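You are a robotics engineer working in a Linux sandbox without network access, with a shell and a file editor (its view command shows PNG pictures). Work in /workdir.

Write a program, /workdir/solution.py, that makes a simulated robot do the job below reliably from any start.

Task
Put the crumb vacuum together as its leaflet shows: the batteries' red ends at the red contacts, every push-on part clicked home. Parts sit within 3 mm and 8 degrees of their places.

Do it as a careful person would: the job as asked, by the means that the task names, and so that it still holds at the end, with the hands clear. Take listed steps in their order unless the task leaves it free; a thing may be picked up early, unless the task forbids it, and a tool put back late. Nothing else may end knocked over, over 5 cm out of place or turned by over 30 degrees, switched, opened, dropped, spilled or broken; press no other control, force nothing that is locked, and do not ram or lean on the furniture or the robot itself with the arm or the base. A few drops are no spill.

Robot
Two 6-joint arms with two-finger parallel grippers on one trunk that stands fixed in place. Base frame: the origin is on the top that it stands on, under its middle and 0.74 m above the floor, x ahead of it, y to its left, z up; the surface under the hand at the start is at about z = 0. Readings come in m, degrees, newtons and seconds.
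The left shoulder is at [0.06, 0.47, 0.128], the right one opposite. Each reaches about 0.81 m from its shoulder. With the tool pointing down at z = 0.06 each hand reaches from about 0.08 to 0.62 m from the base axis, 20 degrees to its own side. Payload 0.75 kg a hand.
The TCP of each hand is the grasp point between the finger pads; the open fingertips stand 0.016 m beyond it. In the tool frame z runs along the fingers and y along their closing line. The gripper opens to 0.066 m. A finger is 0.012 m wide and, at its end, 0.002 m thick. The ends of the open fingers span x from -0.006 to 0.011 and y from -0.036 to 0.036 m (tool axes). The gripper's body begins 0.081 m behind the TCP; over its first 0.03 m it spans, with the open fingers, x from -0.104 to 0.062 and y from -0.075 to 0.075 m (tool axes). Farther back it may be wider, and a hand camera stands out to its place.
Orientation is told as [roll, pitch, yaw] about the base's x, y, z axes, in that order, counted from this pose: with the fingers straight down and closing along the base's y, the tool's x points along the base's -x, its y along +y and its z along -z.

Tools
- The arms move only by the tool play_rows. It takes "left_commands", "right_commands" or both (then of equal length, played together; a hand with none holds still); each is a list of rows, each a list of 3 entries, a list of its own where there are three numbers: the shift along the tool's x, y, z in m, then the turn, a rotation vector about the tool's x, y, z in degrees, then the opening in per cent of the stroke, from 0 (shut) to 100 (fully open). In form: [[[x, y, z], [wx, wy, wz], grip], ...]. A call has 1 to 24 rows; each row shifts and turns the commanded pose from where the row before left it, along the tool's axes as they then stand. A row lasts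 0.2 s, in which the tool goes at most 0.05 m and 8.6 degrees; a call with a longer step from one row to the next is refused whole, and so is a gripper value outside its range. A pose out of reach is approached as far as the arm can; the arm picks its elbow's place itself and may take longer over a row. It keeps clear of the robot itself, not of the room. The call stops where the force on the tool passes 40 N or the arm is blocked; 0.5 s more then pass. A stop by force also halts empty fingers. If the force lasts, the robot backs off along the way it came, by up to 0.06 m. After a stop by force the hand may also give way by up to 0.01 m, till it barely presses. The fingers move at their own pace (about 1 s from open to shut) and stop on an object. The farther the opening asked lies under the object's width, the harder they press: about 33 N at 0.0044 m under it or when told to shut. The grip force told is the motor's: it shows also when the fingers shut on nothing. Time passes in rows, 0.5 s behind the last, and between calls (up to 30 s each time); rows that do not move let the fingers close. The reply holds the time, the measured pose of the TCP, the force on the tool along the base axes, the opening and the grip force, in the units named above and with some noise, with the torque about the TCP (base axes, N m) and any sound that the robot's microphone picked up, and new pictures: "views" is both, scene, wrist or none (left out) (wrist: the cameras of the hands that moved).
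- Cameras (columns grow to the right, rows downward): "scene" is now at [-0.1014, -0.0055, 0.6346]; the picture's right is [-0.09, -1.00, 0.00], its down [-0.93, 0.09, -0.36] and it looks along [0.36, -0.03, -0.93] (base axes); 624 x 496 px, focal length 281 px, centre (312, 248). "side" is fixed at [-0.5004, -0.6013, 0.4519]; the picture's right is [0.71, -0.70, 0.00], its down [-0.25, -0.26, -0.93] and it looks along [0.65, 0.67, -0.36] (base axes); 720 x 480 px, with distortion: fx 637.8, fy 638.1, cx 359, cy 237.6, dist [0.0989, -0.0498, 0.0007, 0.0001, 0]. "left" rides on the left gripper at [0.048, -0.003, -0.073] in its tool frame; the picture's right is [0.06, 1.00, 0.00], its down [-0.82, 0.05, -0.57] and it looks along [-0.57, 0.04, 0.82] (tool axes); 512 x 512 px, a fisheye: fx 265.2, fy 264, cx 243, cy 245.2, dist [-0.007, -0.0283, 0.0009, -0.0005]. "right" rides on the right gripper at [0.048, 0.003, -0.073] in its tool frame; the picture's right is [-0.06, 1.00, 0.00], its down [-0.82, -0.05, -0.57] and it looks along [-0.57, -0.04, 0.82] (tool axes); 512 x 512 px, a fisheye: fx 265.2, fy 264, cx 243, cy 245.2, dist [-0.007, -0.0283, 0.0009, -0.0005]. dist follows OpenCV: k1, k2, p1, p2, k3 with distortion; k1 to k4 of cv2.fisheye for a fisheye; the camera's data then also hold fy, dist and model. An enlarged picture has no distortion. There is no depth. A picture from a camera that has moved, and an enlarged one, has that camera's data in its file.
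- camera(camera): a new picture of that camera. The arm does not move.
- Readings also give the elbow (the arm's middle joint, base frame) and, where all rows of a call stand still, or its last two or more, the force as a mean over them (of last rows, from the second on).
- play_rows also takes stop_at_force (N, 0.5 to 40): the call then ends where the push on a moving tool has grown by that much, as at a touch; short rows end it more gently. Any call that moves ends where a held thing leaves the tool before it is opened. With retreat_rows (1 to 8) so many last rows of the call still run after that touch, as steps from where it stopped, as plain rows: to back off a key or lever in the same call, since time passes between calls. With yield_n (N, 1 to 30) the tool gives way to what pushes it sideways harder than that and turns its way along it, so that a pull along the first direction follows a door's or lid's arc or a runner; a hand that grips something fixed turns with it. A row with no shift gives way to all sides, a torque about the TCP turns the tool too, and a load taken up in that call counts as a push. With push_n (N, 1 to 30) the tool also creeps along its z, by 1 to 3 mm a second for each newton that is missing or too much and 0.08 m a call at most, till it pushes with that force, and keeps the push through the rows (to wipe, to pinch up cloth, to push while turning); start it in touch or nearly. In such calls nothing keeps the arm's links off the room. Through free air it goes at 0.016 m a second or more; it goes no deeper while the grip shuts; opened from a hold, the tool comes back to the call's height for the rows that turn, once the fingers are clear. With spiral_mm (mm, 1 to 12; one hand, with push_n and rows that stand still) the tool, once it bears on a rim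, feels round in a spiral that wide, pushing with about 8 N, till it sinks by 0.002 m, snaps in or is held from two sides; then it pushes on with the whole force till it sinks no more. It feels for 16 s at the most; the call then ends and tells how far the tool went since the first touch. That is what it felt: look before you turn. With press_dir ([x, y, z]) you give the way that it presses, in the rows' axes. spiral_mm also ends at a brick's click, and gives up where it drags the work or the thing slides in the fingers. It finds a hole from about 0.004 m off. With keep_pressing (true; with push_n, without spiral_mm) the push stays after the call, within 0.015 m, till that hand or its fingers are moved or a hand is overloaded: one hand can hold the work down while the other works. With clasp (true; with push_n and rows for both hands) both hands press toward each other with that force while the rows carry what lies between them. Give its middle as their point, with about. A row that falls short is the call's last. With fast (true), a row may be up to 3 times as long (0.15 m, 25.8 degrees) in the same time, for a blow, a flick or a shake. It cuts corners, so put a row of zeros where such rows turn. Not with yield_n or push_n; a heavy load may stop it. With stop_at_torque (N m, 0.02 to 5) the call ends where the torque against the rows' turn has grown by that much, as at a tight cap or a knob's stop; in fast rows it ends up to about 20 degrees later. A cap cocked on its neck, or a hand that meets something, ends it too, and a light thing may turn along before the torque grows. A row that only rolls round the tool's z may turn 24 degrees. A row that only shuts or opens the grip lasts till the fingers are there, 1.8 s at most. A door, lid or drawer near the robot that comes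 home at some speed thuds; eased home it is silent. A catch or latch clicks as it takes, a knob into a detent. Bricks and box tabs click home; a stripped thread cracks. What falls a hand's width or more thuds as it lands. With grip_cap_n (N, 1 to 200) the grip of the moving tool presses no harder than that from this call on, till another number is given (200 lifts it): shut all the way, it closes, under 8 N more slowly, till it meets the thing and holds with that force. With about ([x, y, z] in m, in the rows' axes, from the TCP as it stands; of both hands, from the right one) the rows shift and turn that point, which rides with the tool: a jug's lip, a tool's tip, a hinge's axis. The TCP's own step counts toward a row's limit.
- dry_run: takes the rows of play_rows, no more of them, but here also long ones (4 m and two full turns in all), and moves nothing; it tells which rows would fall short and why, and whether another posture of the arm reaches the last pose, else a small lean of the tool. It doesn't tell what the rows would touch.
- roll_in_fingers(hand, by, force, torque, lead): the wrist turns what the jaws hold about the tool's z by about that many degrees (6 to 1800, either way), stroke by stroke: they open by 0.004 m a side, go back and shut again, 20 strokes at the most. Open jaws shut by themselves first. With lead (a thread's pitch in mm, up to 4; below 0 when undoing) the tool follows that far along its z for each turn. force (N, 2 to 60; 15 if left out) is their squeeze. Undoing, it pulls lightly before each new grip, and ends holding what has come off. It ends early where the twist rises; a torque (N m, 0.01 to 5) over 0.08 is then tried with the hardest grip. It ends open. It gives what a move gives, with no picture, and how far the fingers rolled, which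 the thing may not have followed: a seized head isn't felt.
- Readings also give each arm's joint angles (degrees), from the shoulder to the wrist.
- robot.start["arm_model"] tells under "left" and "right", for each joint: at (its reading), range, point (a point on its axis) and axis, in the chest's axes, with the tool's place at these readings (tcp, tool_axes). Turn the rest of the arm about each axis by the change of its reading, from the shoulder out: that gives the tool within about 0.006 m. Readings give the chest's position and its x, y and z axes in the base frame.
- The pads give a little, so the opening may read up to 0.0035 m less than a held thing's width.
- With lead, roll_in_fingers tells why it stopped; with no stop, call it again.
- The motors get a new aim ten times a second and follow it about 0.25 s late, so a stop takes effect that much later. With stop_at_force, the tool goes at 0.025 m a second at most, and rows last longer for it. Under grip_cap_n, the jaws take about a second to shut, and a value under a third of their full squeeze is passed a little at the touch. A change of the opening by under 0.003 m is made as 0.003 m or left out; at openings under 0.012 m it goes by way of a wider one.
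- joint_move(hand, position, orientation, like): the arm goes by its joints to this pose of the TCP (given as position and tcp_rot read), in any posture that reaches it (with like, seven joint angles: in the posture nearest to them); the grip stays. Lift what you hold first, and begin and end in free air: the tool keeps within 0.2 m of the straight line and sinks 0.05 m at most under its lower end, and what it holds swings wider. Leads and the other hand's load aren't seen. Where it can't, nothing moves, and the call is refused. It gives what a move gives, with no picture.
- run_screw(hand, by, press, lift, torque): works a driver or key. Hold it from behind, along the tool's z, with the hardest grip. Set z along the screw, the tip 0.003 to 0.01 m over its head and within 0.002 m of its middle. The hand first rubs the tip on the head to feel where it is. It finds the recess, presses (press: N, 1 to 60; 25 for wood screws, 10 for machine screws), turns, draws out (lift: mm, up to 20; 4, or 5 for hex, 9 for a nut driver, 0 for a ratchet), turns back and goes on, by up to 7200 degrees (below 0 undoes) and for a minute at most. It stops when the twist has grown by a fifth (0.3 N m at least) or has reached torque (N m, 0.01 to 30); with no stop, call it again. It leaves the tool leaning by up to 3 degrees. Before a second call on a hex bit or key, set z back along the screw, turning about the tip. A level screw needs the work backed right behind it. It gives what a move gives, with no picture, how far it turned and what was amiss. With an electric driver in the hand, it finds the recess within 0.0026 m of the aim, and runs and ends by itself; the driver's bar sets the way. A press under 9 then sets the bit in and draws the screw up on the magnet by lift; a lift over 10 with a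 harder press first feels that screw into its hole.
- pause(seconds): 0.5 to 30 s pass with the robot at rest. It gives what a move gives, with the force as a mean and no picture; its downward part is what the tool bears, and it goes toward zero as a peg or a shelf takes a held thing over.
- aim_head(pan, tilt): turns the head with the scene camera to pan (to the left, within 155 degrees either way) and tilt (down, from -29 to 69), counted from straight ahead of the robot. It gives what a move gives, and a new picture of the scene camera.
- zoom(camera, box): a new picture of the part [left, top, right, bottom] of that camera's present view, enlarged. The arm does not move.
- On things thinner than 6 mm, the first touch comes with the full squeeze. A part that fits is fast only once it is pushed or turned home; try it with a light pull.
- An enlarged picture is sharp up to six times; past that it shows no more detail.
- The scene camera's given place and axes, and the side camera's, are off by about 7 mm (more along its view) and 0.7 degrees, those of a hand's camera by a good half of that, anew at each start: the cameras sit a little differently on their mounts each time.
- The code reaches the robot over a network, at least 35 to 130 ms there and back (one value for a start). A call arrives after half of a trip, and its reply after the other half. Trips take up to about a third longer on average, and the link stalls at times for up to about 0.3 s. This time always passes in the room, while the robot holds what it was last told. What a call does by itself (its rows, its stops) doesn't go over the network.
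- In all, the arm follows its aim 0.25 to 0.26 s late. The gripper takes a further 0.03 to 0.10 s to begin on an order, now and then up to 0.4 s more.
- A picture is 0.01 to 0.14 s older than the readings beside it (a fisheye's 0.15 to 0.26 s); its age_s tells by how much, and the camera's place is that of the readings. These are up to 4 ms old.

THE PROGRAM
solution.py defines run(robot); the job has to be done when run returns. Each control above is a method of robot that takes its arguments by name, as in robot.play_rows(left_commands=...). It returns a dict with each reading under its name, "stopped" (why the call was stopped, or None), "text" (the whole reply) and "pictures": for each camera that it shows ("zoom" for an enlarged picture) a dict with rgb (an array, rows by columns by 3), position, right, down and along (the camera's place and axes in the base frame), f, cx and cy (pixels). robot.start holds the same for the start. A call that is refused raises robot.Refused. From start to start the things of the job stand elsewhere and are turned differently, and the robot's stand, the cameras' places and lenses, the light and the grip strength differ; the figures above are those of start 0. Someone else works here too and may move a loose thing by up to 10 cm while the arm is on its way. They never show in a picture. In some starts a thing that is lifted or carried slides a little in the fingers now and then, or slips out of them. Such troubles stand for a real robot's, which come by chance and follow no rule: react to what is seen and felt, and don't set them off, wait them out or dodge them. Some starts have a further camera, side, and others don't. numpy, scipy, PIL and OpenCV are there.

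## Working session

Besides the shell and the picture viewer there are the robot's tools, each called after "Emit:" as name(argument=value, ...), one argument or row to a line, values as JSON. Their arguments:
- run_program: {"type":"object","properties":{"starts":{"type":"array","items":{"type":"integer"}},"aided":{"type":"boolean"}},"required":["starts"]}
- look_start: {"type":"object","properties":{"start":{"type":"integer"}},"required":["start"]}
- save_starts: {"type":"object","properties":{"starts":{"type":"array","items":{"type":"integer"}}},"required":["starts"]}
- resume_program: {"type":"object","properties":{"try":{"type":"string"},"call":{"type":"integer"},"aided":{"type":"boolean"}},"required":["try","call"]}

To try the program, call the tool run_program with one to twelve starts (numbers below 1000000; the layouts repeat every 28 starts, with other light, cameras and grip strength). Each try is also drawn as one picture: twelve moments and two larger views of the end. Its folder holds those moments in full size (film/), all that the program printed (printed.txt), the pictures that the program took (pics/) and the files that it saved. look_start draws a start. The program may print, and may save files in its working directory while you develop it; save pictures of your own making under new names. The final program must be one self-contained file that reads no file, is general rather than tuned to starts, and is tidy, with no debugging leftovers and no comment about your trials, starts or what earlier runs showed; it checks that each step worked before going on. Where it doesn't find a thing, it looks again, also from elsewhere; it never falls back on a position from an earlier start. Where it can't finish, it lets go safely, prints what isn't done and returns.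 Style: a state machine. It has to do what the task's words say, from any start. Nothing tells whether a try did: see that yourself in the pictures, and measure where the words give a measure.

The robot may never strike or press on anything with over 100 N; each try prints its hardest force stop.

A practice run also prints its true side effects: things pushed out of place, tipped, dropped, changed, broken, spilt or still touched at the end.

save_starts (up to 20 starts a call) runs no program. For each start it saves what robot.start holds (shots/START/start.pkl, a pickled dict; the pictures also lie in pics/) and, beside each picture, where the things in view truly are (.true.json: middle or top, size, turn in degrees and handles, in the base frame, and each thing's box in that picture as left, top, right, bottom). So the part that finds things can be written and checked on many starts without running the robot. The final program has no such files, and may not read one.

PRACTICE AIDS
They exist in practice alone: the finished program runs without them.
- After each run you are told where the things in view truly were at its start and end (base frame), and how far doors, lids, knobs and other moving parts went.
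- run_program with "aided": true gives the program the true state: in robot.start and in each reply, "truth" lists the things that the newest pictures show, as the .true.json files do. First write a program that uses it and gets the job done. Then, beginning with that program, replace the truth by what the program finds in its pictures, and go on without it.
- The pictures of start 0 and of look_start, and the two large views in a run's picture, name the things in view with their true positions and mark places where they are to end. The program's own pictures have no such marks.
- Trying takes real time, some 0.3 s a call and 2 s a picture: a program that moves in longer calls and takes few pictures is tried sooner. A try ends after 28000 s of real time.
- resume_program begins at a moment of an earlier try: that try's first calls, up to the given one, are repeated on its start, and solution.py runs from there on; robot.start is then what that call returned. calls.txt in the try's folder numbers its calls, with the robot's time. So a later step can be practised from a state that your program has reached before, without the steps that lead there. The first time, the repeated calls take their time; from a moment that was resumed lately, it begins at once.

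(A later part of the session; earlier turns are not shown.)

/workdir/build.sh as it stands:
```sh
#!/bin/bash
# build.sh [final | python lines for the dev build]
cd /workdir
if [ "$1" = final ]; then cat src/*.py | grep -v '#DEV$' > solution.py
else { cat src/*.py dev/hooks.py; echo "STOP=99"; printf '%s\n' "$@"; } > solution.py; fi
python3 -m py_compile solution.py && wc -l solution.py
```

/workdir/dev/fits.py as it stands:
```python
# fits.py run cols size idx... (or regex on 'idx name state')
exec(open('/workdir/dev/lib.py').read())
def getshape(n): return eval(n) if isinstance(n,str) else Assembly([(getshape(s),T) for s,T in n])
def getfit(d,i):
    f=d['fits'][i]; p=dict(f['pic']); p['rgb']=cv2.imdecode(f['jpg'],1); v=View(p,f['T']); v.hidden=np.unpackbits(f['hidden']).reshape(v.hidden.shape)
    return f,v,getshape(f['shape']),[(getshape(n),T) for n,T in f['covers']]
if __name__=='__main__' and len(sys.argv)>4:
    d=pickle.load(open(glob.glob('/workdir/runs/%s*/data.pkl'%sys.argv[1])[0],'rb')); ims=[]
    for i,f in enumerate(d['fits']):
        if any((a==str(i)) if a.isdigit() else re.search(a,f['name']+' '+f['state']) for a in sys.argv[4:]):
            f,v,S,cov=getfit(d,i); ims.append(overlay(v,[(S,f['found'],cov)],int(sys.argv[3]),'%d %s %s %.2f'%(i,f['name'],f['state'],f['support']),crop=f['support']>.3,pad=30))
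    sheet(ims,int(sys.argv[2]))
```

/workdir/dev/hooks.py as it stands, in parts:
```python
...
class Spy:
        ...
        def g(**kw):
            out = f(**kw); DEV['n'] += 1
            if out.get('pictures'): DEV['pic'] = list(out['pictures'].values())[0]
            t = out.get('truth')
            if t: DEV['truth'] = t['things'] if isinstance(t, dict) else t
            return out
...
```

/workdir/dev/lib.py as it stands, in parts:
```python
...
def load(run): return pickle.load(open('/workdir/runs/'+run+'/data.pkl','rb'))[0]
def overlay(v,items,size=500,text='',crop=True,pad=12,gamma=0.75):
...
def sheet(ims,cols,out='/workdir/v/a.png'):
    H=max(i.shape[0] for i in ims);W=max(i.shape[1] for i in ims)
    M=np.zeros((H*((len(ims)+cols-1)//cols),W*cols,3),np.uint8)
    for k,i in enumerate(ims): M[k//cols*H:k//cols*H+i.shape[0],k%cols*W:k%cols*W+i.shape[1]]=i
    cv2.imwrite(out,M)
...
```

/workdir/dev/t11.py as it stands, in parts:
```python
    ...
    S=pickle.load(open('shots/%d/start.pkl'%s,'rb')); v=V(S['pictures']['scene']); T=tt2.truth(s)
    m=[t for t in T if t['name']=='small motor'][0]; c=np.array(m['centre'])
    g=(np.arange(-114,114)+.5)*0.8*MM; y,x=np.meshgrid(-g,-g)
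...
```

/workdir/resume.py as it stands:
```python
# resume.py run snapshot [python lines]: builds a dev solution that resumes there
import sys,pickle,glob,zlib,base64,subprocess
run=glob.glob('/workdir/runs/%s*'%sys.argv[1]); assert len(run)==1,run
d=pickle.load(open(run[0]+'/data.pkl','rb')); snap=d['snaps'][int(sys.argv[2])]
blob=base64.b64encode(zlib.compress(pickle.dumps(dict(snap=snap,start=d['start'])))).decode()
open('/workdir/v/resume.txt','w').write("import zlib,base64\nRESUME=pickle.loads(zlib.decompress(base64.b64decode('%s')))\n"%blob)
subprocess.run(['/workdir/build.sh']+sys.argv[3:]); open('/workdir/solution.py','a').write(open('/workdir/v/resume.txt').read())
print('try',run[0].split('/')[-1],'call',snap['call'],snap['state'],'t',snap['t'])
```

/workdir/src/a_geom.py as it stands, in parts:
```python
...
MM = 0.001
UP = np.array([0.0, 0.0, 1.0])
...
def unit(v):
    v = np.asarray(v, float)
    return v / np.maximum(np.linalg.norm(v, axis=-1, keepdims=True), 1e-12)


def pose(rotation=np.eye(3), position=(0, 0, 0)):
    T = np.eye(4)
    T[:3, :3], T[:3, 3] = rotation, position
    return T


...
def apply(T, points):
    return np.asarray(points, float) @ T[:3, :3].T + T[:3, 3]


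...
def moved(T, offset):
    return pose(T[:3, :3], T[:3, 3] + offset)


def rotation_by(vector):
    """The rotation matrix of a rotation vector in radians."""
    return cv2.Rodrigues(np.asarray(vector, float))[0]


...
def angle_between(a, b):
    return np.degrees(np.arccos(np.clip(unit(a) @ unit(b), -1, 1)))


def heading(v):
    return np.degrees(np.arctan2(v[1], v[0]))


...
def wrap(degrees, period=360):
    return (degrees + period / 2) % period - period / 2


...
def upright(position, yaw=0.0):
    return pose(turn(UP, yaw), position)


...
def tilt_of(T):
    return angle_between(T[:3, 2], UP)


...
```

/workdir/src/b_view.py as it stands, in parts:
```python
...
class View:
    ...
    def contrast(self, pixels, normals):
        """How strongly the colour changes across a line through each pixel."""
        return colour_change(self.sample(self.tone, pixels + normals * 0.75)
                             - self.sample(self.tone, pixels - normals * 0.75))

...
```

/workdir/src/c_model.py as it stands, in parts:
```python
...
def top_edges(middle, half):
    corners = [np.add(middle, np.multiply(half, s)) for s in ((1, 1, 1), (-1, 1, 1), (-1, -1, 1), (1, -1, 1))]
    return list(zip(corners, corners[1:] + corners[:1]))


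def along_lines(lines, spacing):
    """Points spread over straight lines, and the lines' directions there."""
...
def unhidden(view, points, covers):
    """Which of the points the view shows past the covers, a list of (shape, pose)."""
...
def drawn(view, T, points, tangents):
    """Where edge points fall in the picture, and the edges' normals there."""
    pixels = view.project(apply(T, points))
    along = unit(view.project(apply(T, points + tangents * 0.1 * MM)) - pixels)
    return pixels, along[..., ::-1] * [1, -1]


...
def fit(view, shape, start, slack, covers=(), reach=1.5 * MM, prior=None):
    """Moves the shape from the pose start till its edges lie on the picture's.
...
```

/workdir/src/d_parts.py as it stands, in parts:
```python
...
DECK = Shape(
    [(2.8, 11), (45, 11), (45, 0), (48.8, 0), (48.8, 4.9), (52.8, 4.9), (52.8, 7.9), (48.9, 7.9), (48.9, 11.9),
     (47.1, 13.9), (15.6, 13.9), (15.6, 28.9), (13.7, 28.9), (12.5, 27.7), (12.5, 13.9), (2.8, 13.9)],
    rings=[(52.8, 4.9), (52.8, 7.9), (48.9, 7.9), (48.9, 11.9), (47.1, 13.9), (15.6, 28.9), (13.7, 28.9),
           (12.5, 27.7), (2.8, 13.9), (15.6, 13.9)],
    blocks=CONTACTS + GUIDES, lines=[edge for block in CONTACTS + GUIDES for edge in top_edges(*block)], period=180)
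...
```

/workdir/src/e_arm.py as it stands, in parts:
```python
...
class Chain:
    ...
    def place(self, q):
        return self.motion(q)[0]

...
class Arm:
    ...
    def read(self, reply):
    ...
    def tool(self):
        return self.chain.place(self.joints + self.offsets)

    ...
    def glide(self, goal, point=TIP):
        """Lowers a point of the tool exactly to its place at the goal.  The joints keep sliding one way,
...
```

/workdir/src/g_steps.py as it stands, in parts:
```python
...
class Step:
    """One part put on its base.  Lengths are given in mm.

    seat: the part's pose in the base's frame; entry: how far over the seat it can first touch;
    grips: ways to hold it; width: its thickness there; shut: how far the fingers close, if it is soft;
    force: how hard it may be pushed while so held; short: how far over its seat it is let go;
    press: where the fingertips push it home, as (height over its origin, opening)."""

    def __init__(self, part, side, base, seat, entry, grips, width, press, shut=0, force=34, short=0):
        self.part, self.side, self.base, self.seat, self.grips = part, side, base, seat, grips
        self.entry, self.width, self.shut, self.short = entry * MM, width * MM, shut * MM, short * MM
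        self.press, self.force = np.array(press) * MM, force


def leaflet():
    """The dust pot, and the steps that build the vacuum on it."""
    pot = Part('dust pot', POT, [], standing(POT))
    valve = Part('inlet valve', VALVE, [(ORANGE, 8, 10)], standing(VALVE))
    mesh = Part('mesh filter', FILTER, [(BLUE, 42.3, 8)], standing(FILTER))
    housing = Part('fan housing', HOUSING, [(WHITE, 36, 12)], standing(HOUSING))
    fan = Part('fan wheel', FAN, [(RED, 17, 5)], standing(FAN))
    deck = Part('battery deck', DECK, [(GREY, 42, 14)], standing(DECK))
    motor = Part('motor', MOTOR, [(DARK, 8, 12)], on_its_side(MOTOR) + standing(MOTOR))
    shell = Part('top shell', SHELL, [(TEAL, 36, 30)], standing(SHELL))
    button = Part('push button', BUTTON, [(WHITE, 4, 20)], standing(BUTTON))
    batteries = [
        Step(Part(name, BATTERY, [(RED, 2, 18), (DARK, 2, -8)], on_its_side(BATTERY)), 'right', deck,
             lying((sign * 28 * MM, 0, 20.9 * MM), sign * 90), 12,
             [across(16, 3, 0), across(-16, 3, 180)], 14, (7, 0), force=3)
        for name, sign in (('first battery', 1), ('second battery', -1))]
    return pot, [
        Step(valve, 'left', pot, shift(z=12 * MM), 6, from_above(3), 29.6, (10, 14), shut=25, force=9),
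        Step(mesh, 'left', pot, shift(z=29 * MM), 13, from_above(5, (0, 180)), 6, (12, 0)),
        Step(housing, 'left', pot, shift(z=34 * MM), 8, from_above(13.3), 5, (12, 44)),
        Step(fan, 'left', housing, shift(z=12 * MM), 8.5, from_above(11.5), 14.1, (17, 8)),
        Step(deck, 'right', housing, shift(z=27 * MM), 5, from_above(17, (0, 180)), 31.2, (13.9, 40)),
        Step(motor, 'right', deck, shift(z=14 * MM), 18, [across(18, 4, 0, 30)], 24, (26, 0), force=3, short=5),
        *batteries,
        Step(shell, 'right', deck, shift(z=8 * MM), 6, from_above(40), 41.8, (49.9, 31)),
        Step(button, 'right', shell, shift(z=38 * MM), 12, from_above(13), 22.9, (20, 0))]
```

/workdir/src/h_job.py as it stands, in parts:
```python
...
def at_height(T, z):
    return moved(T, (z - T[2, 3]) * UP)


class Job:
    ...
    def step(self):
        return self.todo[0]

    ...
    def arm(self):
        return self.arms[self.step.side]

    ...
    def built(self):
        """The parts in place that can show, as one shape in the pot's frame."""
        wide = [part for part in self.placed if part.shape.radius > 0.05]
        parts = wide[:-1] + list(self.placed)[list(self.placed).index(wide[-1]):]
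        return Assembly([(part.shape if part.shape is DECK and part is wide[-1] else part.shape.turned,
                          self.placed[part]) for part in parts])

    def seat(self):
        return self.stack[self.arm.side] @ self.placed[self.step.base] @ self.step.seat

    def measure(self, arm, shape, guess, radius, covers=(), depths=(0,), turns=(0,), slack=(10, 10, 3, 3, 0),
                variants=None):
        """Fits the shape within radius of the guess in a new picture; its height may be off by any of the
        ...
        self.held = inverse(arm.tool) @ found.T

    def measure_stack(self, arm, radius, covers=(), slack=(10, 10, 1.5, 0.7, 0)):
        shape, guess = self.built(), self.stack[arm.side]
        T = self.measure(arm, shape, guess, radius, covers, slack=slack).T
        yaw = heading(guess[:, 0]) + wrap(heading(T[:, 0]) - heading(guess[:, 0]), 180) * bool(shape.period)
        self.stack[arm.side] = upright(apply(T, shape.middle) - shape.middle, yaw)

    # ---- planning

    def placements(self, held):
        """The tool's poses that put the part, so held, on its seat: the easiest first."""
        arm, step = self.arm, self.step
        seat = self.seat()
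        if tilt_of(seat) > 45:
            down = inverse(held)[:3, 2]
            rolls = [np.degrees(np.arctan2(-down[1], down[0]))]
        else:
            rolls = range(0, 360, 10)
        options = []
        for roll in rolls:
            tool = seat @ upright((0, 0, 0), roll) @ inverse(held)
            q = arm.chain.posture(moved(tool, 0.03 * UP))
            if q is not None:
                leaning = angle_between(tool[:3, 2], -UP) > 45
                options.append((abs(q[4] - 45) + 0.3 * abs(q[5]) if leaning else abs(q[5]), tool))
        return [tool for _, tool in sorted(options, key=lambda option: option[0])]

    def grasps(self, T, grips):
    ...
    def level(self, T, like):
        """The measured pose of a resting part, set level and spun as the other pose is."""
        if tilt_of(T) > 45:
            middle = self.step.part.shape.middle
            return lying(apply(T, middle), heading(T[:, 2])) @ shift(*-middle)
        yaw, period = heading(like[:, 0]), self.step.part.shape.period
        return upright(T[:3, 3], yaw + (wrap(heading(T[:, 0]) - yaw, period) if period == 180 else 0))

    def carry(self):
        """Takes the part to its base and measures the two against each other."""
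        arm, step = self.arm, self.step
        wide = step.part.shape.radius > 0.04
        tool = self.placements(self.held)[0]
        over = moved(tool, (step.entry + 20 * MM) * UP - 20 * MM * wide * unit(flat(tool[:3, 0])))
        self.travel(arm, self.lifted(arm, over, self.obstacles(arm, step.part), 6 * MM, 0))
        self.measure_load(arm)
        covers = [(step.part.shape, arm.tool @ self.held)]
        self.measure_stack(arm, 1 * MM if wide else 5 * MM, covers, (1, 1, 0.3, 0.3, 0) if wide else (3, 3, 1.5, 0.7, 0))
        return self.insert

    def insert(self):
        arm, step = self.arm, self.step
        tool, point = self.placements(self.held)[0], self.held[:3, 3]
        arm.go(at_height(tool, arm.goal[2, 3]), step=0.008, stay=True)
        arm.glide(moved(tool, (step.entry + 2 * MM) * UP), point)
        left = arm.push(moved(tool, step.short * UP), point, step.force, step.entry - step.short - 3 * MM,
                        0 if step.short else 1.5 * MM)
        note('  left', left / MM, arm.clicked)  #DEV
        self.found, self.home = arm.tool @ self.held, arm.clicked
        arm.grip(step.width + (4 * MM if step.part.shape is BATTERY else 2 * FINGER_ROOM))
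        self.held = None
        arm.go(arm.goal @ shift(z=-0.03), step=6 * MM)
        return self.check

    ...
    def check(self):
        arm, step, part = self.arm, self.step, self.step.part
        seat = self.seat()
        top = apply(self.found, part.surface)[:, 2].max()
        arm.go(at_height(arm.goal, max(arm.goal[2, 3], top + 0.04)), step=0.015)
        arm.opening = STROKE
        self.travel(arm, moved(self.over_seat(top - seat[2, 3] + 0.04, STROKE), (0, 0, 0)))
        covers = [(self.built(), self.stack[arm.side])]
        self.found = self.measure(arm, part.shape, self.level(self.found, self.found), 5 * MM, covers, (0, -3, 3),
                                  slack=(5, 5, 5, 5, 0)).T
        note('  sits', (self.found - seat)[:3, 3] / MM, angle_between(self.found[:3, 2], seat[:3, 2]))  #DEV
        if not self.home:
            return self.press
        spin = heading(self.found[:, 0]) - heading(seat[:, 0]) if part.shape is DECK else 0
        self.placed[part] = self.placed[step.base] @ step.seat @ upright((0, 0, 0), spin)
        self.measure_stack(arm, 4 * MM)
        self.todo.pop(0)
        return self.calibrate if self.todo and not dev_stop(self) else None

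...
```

View /workdir/v/a.png

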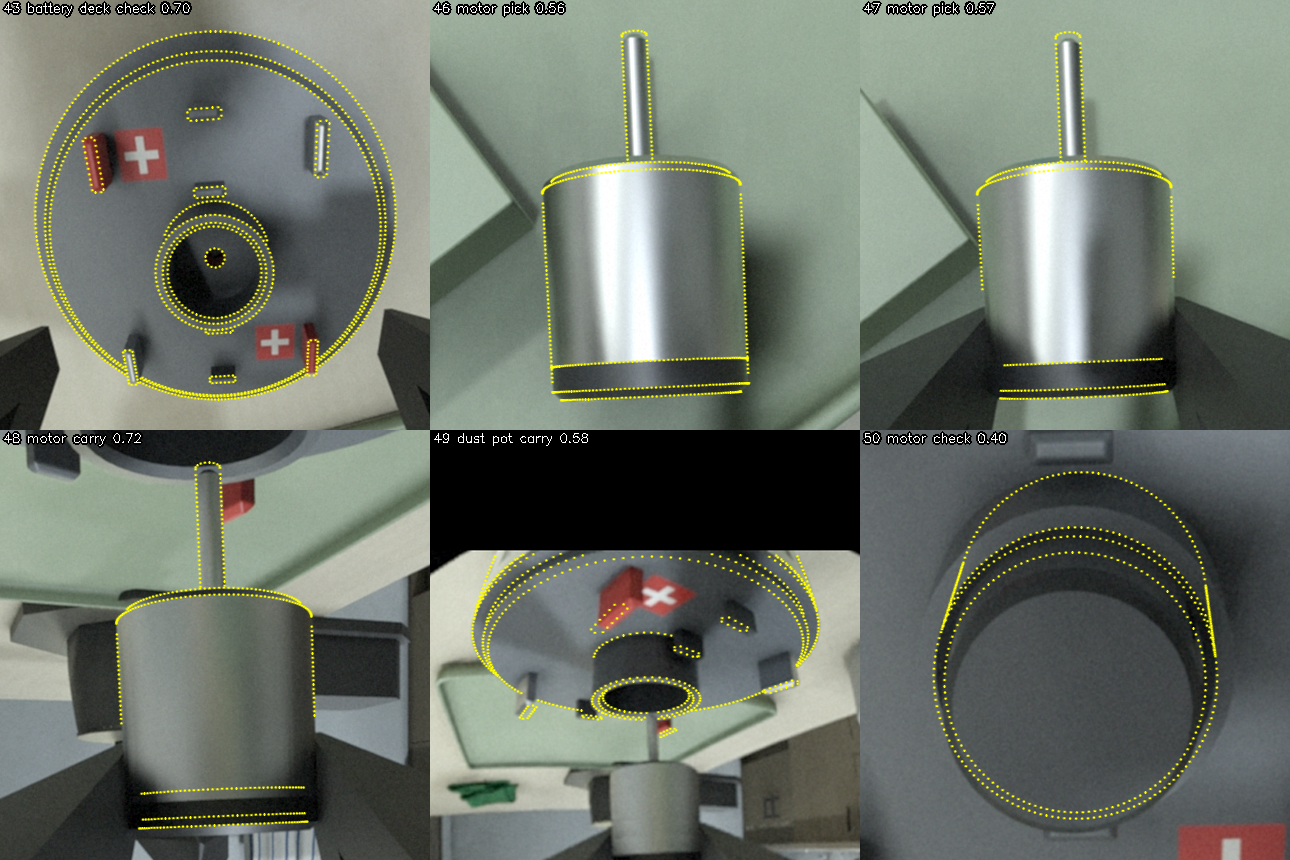

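```bash
cd /workdir && python3 - <<'EOF'
import pickle,glob
d=pickle.load(open(glob.glob('/workdir/runs/024*/data.pkl')[0],'rb'))
for t in d['truth']:
    if t['name'] in ('fan wheel','mesh filter','small motor','battery deck','inlet valve'): print(t)
p='src/h_job.py'; s=open(p).read()
a=s.index("    def measure_stack("); b=s.index("    # ---- planning")
s=s[:a]+'''    def measure_stack(self, arm, radius, covers=(), slack=(10, 10, 1.5, 0.7, 0)):
        """Measures what is built.  The tilt that it seems to have is kept: it is the hand's own error."""
        shape, last = self.built(), self.stack[arm.side]
        guess = upright(apply(last, shape.top * UP) - shape.top * UP, heading(last[:, 0]))
        T = self.measure(arm, shape, guess, radius, covers, slack=slack).T
        spin = heading(guess[:, 0]) - heading(T[:, 0])
        self.stack[arm.side] = T @ upright((0, 0, 0), spin - wrap(spin, 180) * bool(shape.period))

'''+s[b:]
s=s.replace("""        self.measure_stack(arm, 1 * MM if wide else 5 * MM, covers, (1, 1, 0.3, 0.3, 0) if wide else (3, 3, 1.5, 0.7, 0))
""","""        leaning = angle_between(tool[:3, 2], -UP) > 45
        self.measure_stack(arm, 1 * MM if wide else 5 * MM, covers,
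                           (1, 1, 0.3, 0.3, 0) if wide else (4, 4, 4, 3, 0) if leaning else (3, 3, 1.5, 0.7, 0))
""")
s=s.replace("""        tool, point = self.placements(self.held)[0], self.held[:3, 3]
""","""        tool, axis = self.placements(self.held)[0], self.stack[arm.side][:3, 2]
        point = apply(self.held, step.part.shape.bottom * UP * (tilt_of(step.seat) < 45))
""")
s=s.replace("arm.glide(moved(tool, (step.entry + 2 * MM) * UP), point)","arm.glide(moved(tool, (step.entry + 2 * MM) * axis), point)")
s=s.replace("self.found, self.home = arm.tool @ self.held, arm.clicked","self.found, self.home = arm.tool @ self.held, arm.clicked or step.press is None")
s=s.replace("""        self.found = self.measure(arm, part.shape, self.level(self.found, self.found), 5 * MM, covers, (0, -3, 3),
                                  slack=(5, 5, 5, 5, 0)).T""","""        guess = at_height(self.level(self.found, self.found), seat[2, 3])
        depths = np.arange(0, (self.found - seat)[2, 3] / MM + 4, 3)
        self.found = self.measure(arm, part.shape, guess, 5 * MM, covers, depths, slack=(5, 5, 3, 3, 0)).T""")
open(p,'w').write(s)
p='src/g_steps.py'; s=open(p).read()
s=s.replace("self.press, self.force = np.array(press) * MM, force","self.press, self.force = press and np.array(press) * MM, force")
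s=s.replace("6, (12, 0)),","6, None, force=14),").replace("14.1, (17, 8)),","14.1, None, force=14),")
s=s.replace("as (height over its origin, opening).","as (height over its origin, opening); None if it only lies in place.")
open(p,'w').write(s)
EOF
python3 resume.py 024 37
```

```text
{'name': 'mesh filter', 'centre': [0.194, -0.012, 0.035], 'size': [0.089, 0.089, 0.012], 'yaw': -72.0, 'tilt': 0, 'foot_top_z': [0.029, 0.042]}
{'name': 'fan wheel', 'centre': [0.194, -0.012, 0.055], 'size': [0.056, 0.056, 0.017], 'yaw': -52.0, 'tilt': 0, 'foot_top_z': [0.046, 0.063]}
{'name': 'small motor', 'centre': [0.194, -0.012, 0.08], 'size': [0.024, 0.024, 0.044], 'yaw': -176.0, 'tilt': 0, 'foot_top_z': [0.058, 0.102]}
{'name': 'inlet valve', 'centre': [0.194, -0.012, 0.017], 'size': [0.03, 0.03, 0.01], 'yaw': -72.0, 'tilt': 0, 'foot_top_z': [0.012, 0.022]}
{'name': 'battery deck', 'centre': [0.194, -0.012, 0.076], 'size': [0.106, 0.106, 0.029], 'yaw': -108.0, 'tilt': 0, 'foot_top_z': [0.061, 0.09]}
1480 solution.py
try 024_start1 call 410 carry t 404.2
```

Emit:
resume_program(
  try="024_start1",
  call=410,
  aided=true,
)

```text
start 1: the program ran to its end; ended at 442 s after 28 calls; force stops 0; side effects: none; picture: runs/025_start1/film.png
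truly, at the start (base frame, m): dust pot middle [0.191, -0.01, 0.021], turned 162.0 degrees; mesh filter middle [0.223, 0.183, 0.01], turned -92.0 degrees; fan wheel middle [0.071, 0.31, 0.013], turned -70.0 degrees; small motor middle [0.077, -0.274, 0.016], turned -128.0 degrees; red-tipped battery middle [0.111, -0.14, 0.011], turned -94.0 degrees; red-tipped battery middle [0.108, -0.19, 0.011], turned -94.0 degrees; inlet valve middle [0.093, 0.185, 0.009], turned -92.0 degrees; fan housing middle [0.246, 0.317, 0.02], turned -106.0 degrees; battery deck middle [0.244, -0.176, 0.019], turned -94.0 degrees; top shell middle [0.236, -0.3, 0.029], turned -94.0 degrees; push button middle [-0.001, -0.24, 0.01], turned 156.0 degrees; crumb vacuum leaflet middle [0.483, 0.022, 0.133], turned -101.0 degrees; green parts tray middle [0.18, -0.234, 0.011], turned -94.0 degrees; green parts tray middle [0.165, 0.248, 0.007], turned -92.0 degrees; yellow cloth middle [0.319, -0.551, 0.019], its own corners [[0.415, -0.625, 0.001], [0.371, -0.531, 0.001], [0.205, -0.461, 0.001], [0.344, -0.548, 0.047]], 27% lying open
truly, at the end (base frame, m): dust pot middle [0.194, -0.012, 0.021], turned 162.0 degrees; mesh filter middle [0.194, -0.012, 0.035], turned -72.0 degrees; fan wheel middle [0.194, -0.012, 0.055], turned -52.0 degrees; small motor middle [0.192, -0.014, 0.096], turned 175.0 degrees; red-tipped battery middle [0.111, -0.14, 0.011], turned -94.0 degrees; red-tipped battery middle [0.108, -0.19, 0.011], turned -94.0 degrees; inlet valve middle [0.194, -0.012, 0.017], turned -72.0 degrees; fan housing middle [0.194, -0.012, 0.05], turned -136.0 degrees; battery deck middle [0.194, -0.012, 0.076], turned -108.0 degrees; top shell middle [0.236, -0.3, 0.029],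 turned -94.0 degrees; push button middle [-0.001, -0.24, 0.01], turned 156.0 degrees; green duster middle [0.298, 0.554, 0.013], its own corners [[0.252, 0.494, 0.006], [0.265, 0.502, 0.013], [0.239, 0.519, 0.007], [0.295, 0.487, 0.013]], 29% lying open; green parts tray middle [0.18, -0.234, 0.011], turned -94.0 degrees; crumb vacuum leaflet middle [0.483, 0.022, 0.133], turned -101.0 degrees; green parts tray middle [0.165, 0.248, 0.007], turned -92.0 degrees
ine 1473, in run
    try: _run(spy)
         ~~~~^^^^^
  File "solution.py", line 1383, in run
    Job(robot).run()
    ~~~~~~~~~~~~~~^^
  File "solution.py", line 1103, in run
    state = state()
  File "solution.py", line 1357, in check
    self.found = self.measure(arm, part.shape, guess, 5 * MM, covers, depths, slack=(5, 5, 3, 3, 0)).T
                 ~~~~~~~~~~~~^^^^^^^^^^^^^^^^^^^^^^^^^^^^^^^^^^^^^^^^^^^^^^^^^^^^^^^^^^^^^^^^^^^^^^^
  File "solution.py", line 1169, in measure
    raise Setback('a part is not where it was expected')
<run_path>.Setback: a part is not where it was expected
```

```bash
cd /workdir && cut -c1-330 runs/025*/log.txt
```

```text
== [0] carry motor t=404 call=410 cpu=1
  fit#0 motor sup 0.63 n 364 at [198.5 -17.8 115.9] d [-0.3 -1.4 -0.5] tilt 1.2 true [192. -13. 117.] 1
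  fit#1 dust pot sup 0.57 n 598 at [199.6 -15.7  19.8] d [ 0.5 -1.7 -1. ] tilt 0.4 true [194. -12.  21.] 0
== [1] insert motor t=412 call=416 cpu=3
    glide 12.3(0.1,-0.4|-3) 9.6(0.2,0.5|-2) 8.2(0.3,1.4|-1) 5.5(0.1,0.6|-1) 4.6(0.0,-0.1|-0) 3.2(0.2,-0.5|-0) 1.6(-0.1,-0.2|-1) 0.1(0.2,0.1|-1)
    push F0:13.8(-0.2,0.6|3N) F0:13.8(-0.1,0.8|5N) F3:13.6(-0.1,0.8|9N)
  left 13.57 False
== [2] check motor t=434 call=432 cpu=3
  fit#2 motor sup 0.36 n 460 at [196.5 -18.6  85.4] d [-3.6 -3.9  7.5] tilt 3.9 true [192. -14.  96.] 16
ine 1473, in run
    try: _run(spy)
         ~~~~^^^^^
  File "solution.py", line 1383, in run
    Job(robot).run()
    ~~~~~~~~~~~~~~^^
  File "solution.py", line 1103, in run
    state = state()
  File "solution.py", line 1357, in check
    self.found = self.measure(arm, part.shape, guess, 5 * MM, covers, depths, slack=(5, 5, 3, 3, 0)).T
                 ~~~~~~~~~~~~^^^^^^^^^^^^^^^^^^^^^^^^^^^^^^^^^^^^^^^^^^^^^^^^^^^^^^^^^^^^^^^^^^^^^^^
  File "solution.py", line 1169, in measure
    raise Setback('a part is not where it was expected')
<run_path>.Setback: a part is not where it was expected
```

```bash
cd /workdir && cat > dev/t35.py <<'EOF'
exec(open('/workdir/dev/fits.py').read().split("if __name__")[0])
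d=pickle.load(open('/workdir/runs/025_start1/data.pkl','rb')); ims=[]
f,v,S,cov=getfit(d,1); g=f['guess']; print(v.rgb.shape, v.fisheye, f['found'][:3,3])
best=[]
for k in range(60):
    r=np.random.RandomState(k); T=moved(g,r.randn(3)*2*MM)@pose(rotation_by(r.randn(3)*0.025))
    a=fit(v,S,T,(5,5,5,4,4),cov); best.append(a)
best.sort(key=lambda a:-a.support)
for a in best[:6]: print('%.2f'%a.support,a.count,apply(a.T,(0,0,0.09))*1000,'%.1f'%tilt_of(a.T),heading(a.T[:,0])-heading(g[:,0]))
print('found',apply(f['found'],(0,0,0.09))*1000,heading(f['found'][:,0])-heading(g[:,0]))
ims=[overlay(v,[(S,T,cov)],1100,pad=10)[250:850] for T in (f['found'],best[0].T)]
sheet(ims,1)
EOF
python3 dev/t35.py
```

```text
(512, 512, 3) [-0.007  -0.0283  0.0009 -0.0005] [ 0.1995 -0.0159 -0.0012]
0.58 596 [199.8981 -15.3338  88.8326] 0.4 -1.6120807692952202
0.58 593 [199.8843 -15.3359  88.8265] 0.4 -1.6642202027220665
0.58 593 [199.8859 -15.339   88.829 ] 0.4 -1.6767768446057616
0.58 593 [199.8818 -15.3356  88.8263] 0.4 -1.7330715601708022
0.58 593 [199.8873 -15.3418  88.8313] 0.4 -1.697299577903601
0.57 596 [199.8337 -15.3242  88.8357] 0.3 1.2076268537746997
found [199.9097 -15.3363  88.8246] 3.5697275886182496
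```

View /workdir/v/a.png

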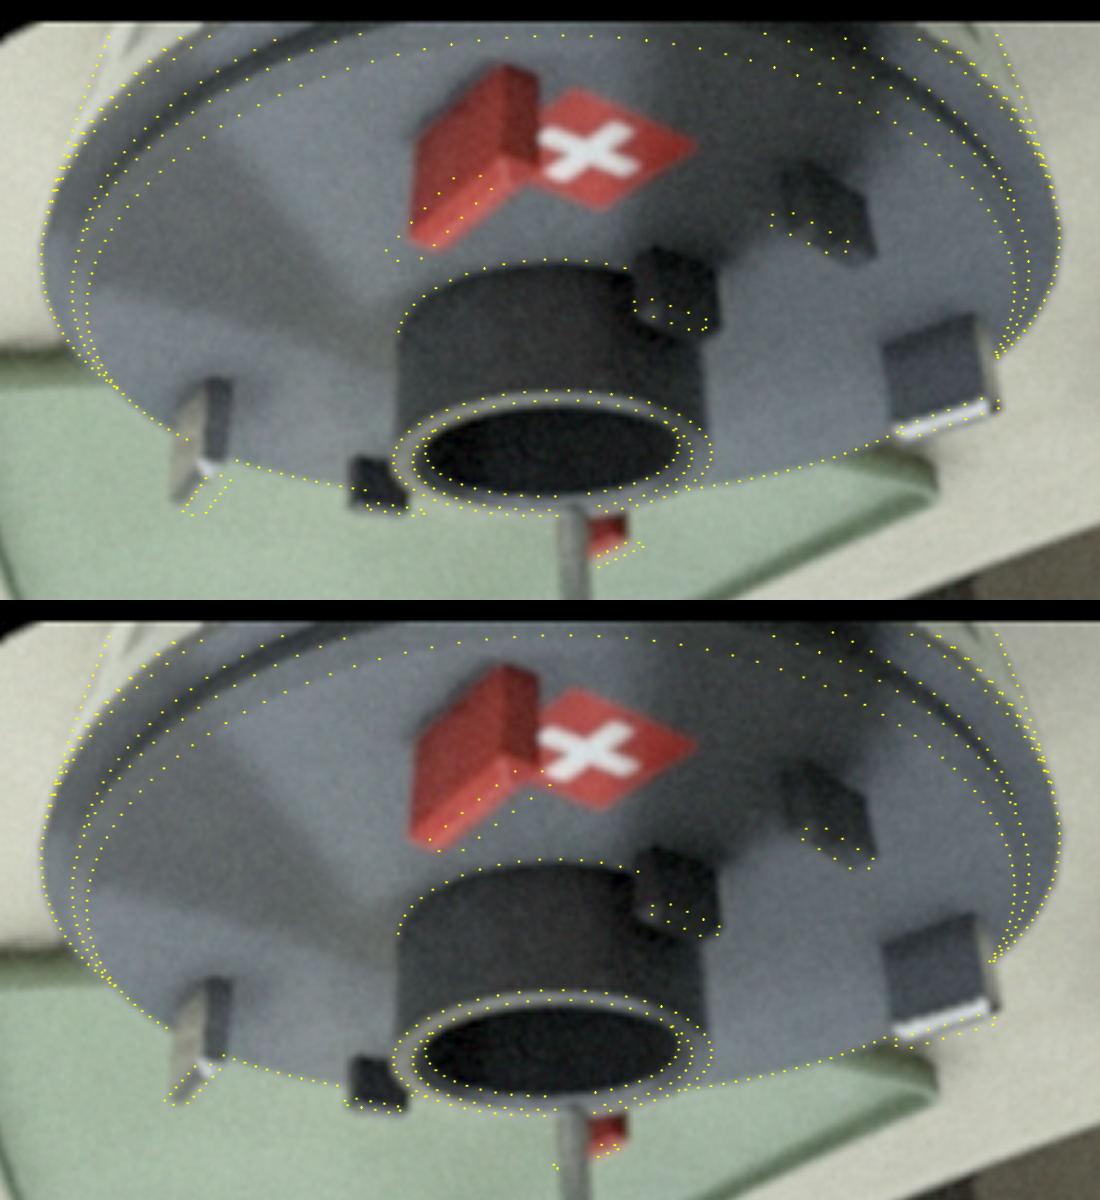

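```bash
cd /workdir && cat > dev/t36.py <<'EOF'
exec(open('/workdir/dev/fits.py').read().split("if __name__")[0])
from scipy.optimize import minimize
d=pickle.load(open('/workdir/runs/024_start1/data.pkl','rb')); d2=pickle.load(open('/workdir/runs/025_start1/data.pkl','rb'))
V_=[]
for dd,i in ((d,38),(d,39),(d,40),(d,43),(d,49),(d2,1)):
    f,v,S,cov=getfit(dd,i); T=f['found']
    if isinstance(S,Assembly): T=T@S.members[-1][1]
    V_.append([v,T,cov])
def lines(p):
    cx,cy,hx,hy,top,g1,g2,gh,gy,gt=p
    B=[((sx*cx,sy*cy,top-5),(hx,hy,5)) for sx in(-1,1) for sy in(-1,1)]+[((s*g,0,gt-3),(gh,gy,3)) for s in(-1,1) for g in(g1,g2)]
    return np.array([e for b in B for e in top_edges(*b)])*MM
def score(p,v,T,cov,blur=1.0):
    P,t=along_lines(lines(p),100); L=lines(p)
    s=np.linspace(0.1,0.9,7)[:,None,None]; P=(L[:,0]*(1-s)+L[:,1]*s).reshape(-1,3); t=np.tile(unit(L[:,1]-L[:,0]),(7,1)); w=np.tile(np.linalg.norm(L[:,1]-L[:,0],axis=1),7)
    px,n=drawn(v,T,P,t); ok=unhidden(v,apply(T,P),[(DECK.turned,T)]+cov)
    return (np.tanh(v.contrast(px,n*blur)/0.15)*ok*w).sum()/w.sum()
p=np.array([28,27.4,6,1.4,25,19.3,36.7,1.2,4,20.9])
for blur in (2.5,1.5,1,1):
    for x in V_:
        a=max(np.arange(-6,6,0.2),key=lambda a:score(p,x[0],x[1]@upright((0,0,0),a),x[2],blur)); x[1]=x[1]@upright((0,0,0),a)
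    r=minimize(lambda p:-sum(score(p,*x,blur) for x in V_),p,method='Powell',bounds=[(a-1.2,a+1.2) for a in p],options=dict(maxiter=2,xtol=0.03)); p=r.x; print(p.round(2),r.fun)
D=copy.copy(DECK); D.lines=lines(p); D.blocks=D.blocks[:0]
sheet([overlay(V_[k][0],[(D,V_[k][1],V_[k][2])],640,pad=5) for k in (3,5)],2)
EOF
python3 dev/t36.py
```

```text
[28.02 27.39  6.16  1.48 24.91 18.88 36.34  0.95  3.31 20.9 ] -4.643539152300286
[28.14 27.35  6.05  1.5  24.85 18.93 36.74  0.65  3.13 20.47] -4.411030179182177
[28.1  27.3   6.01  1.52 24.88 18.81 36.72  0.66  3.07 20.32] -3.9979847082132336
[28.12 27.33  6.01  1.52 24.82 18.82 36.74  0.66  3.06 20.3 ] -4.000421698880707
```

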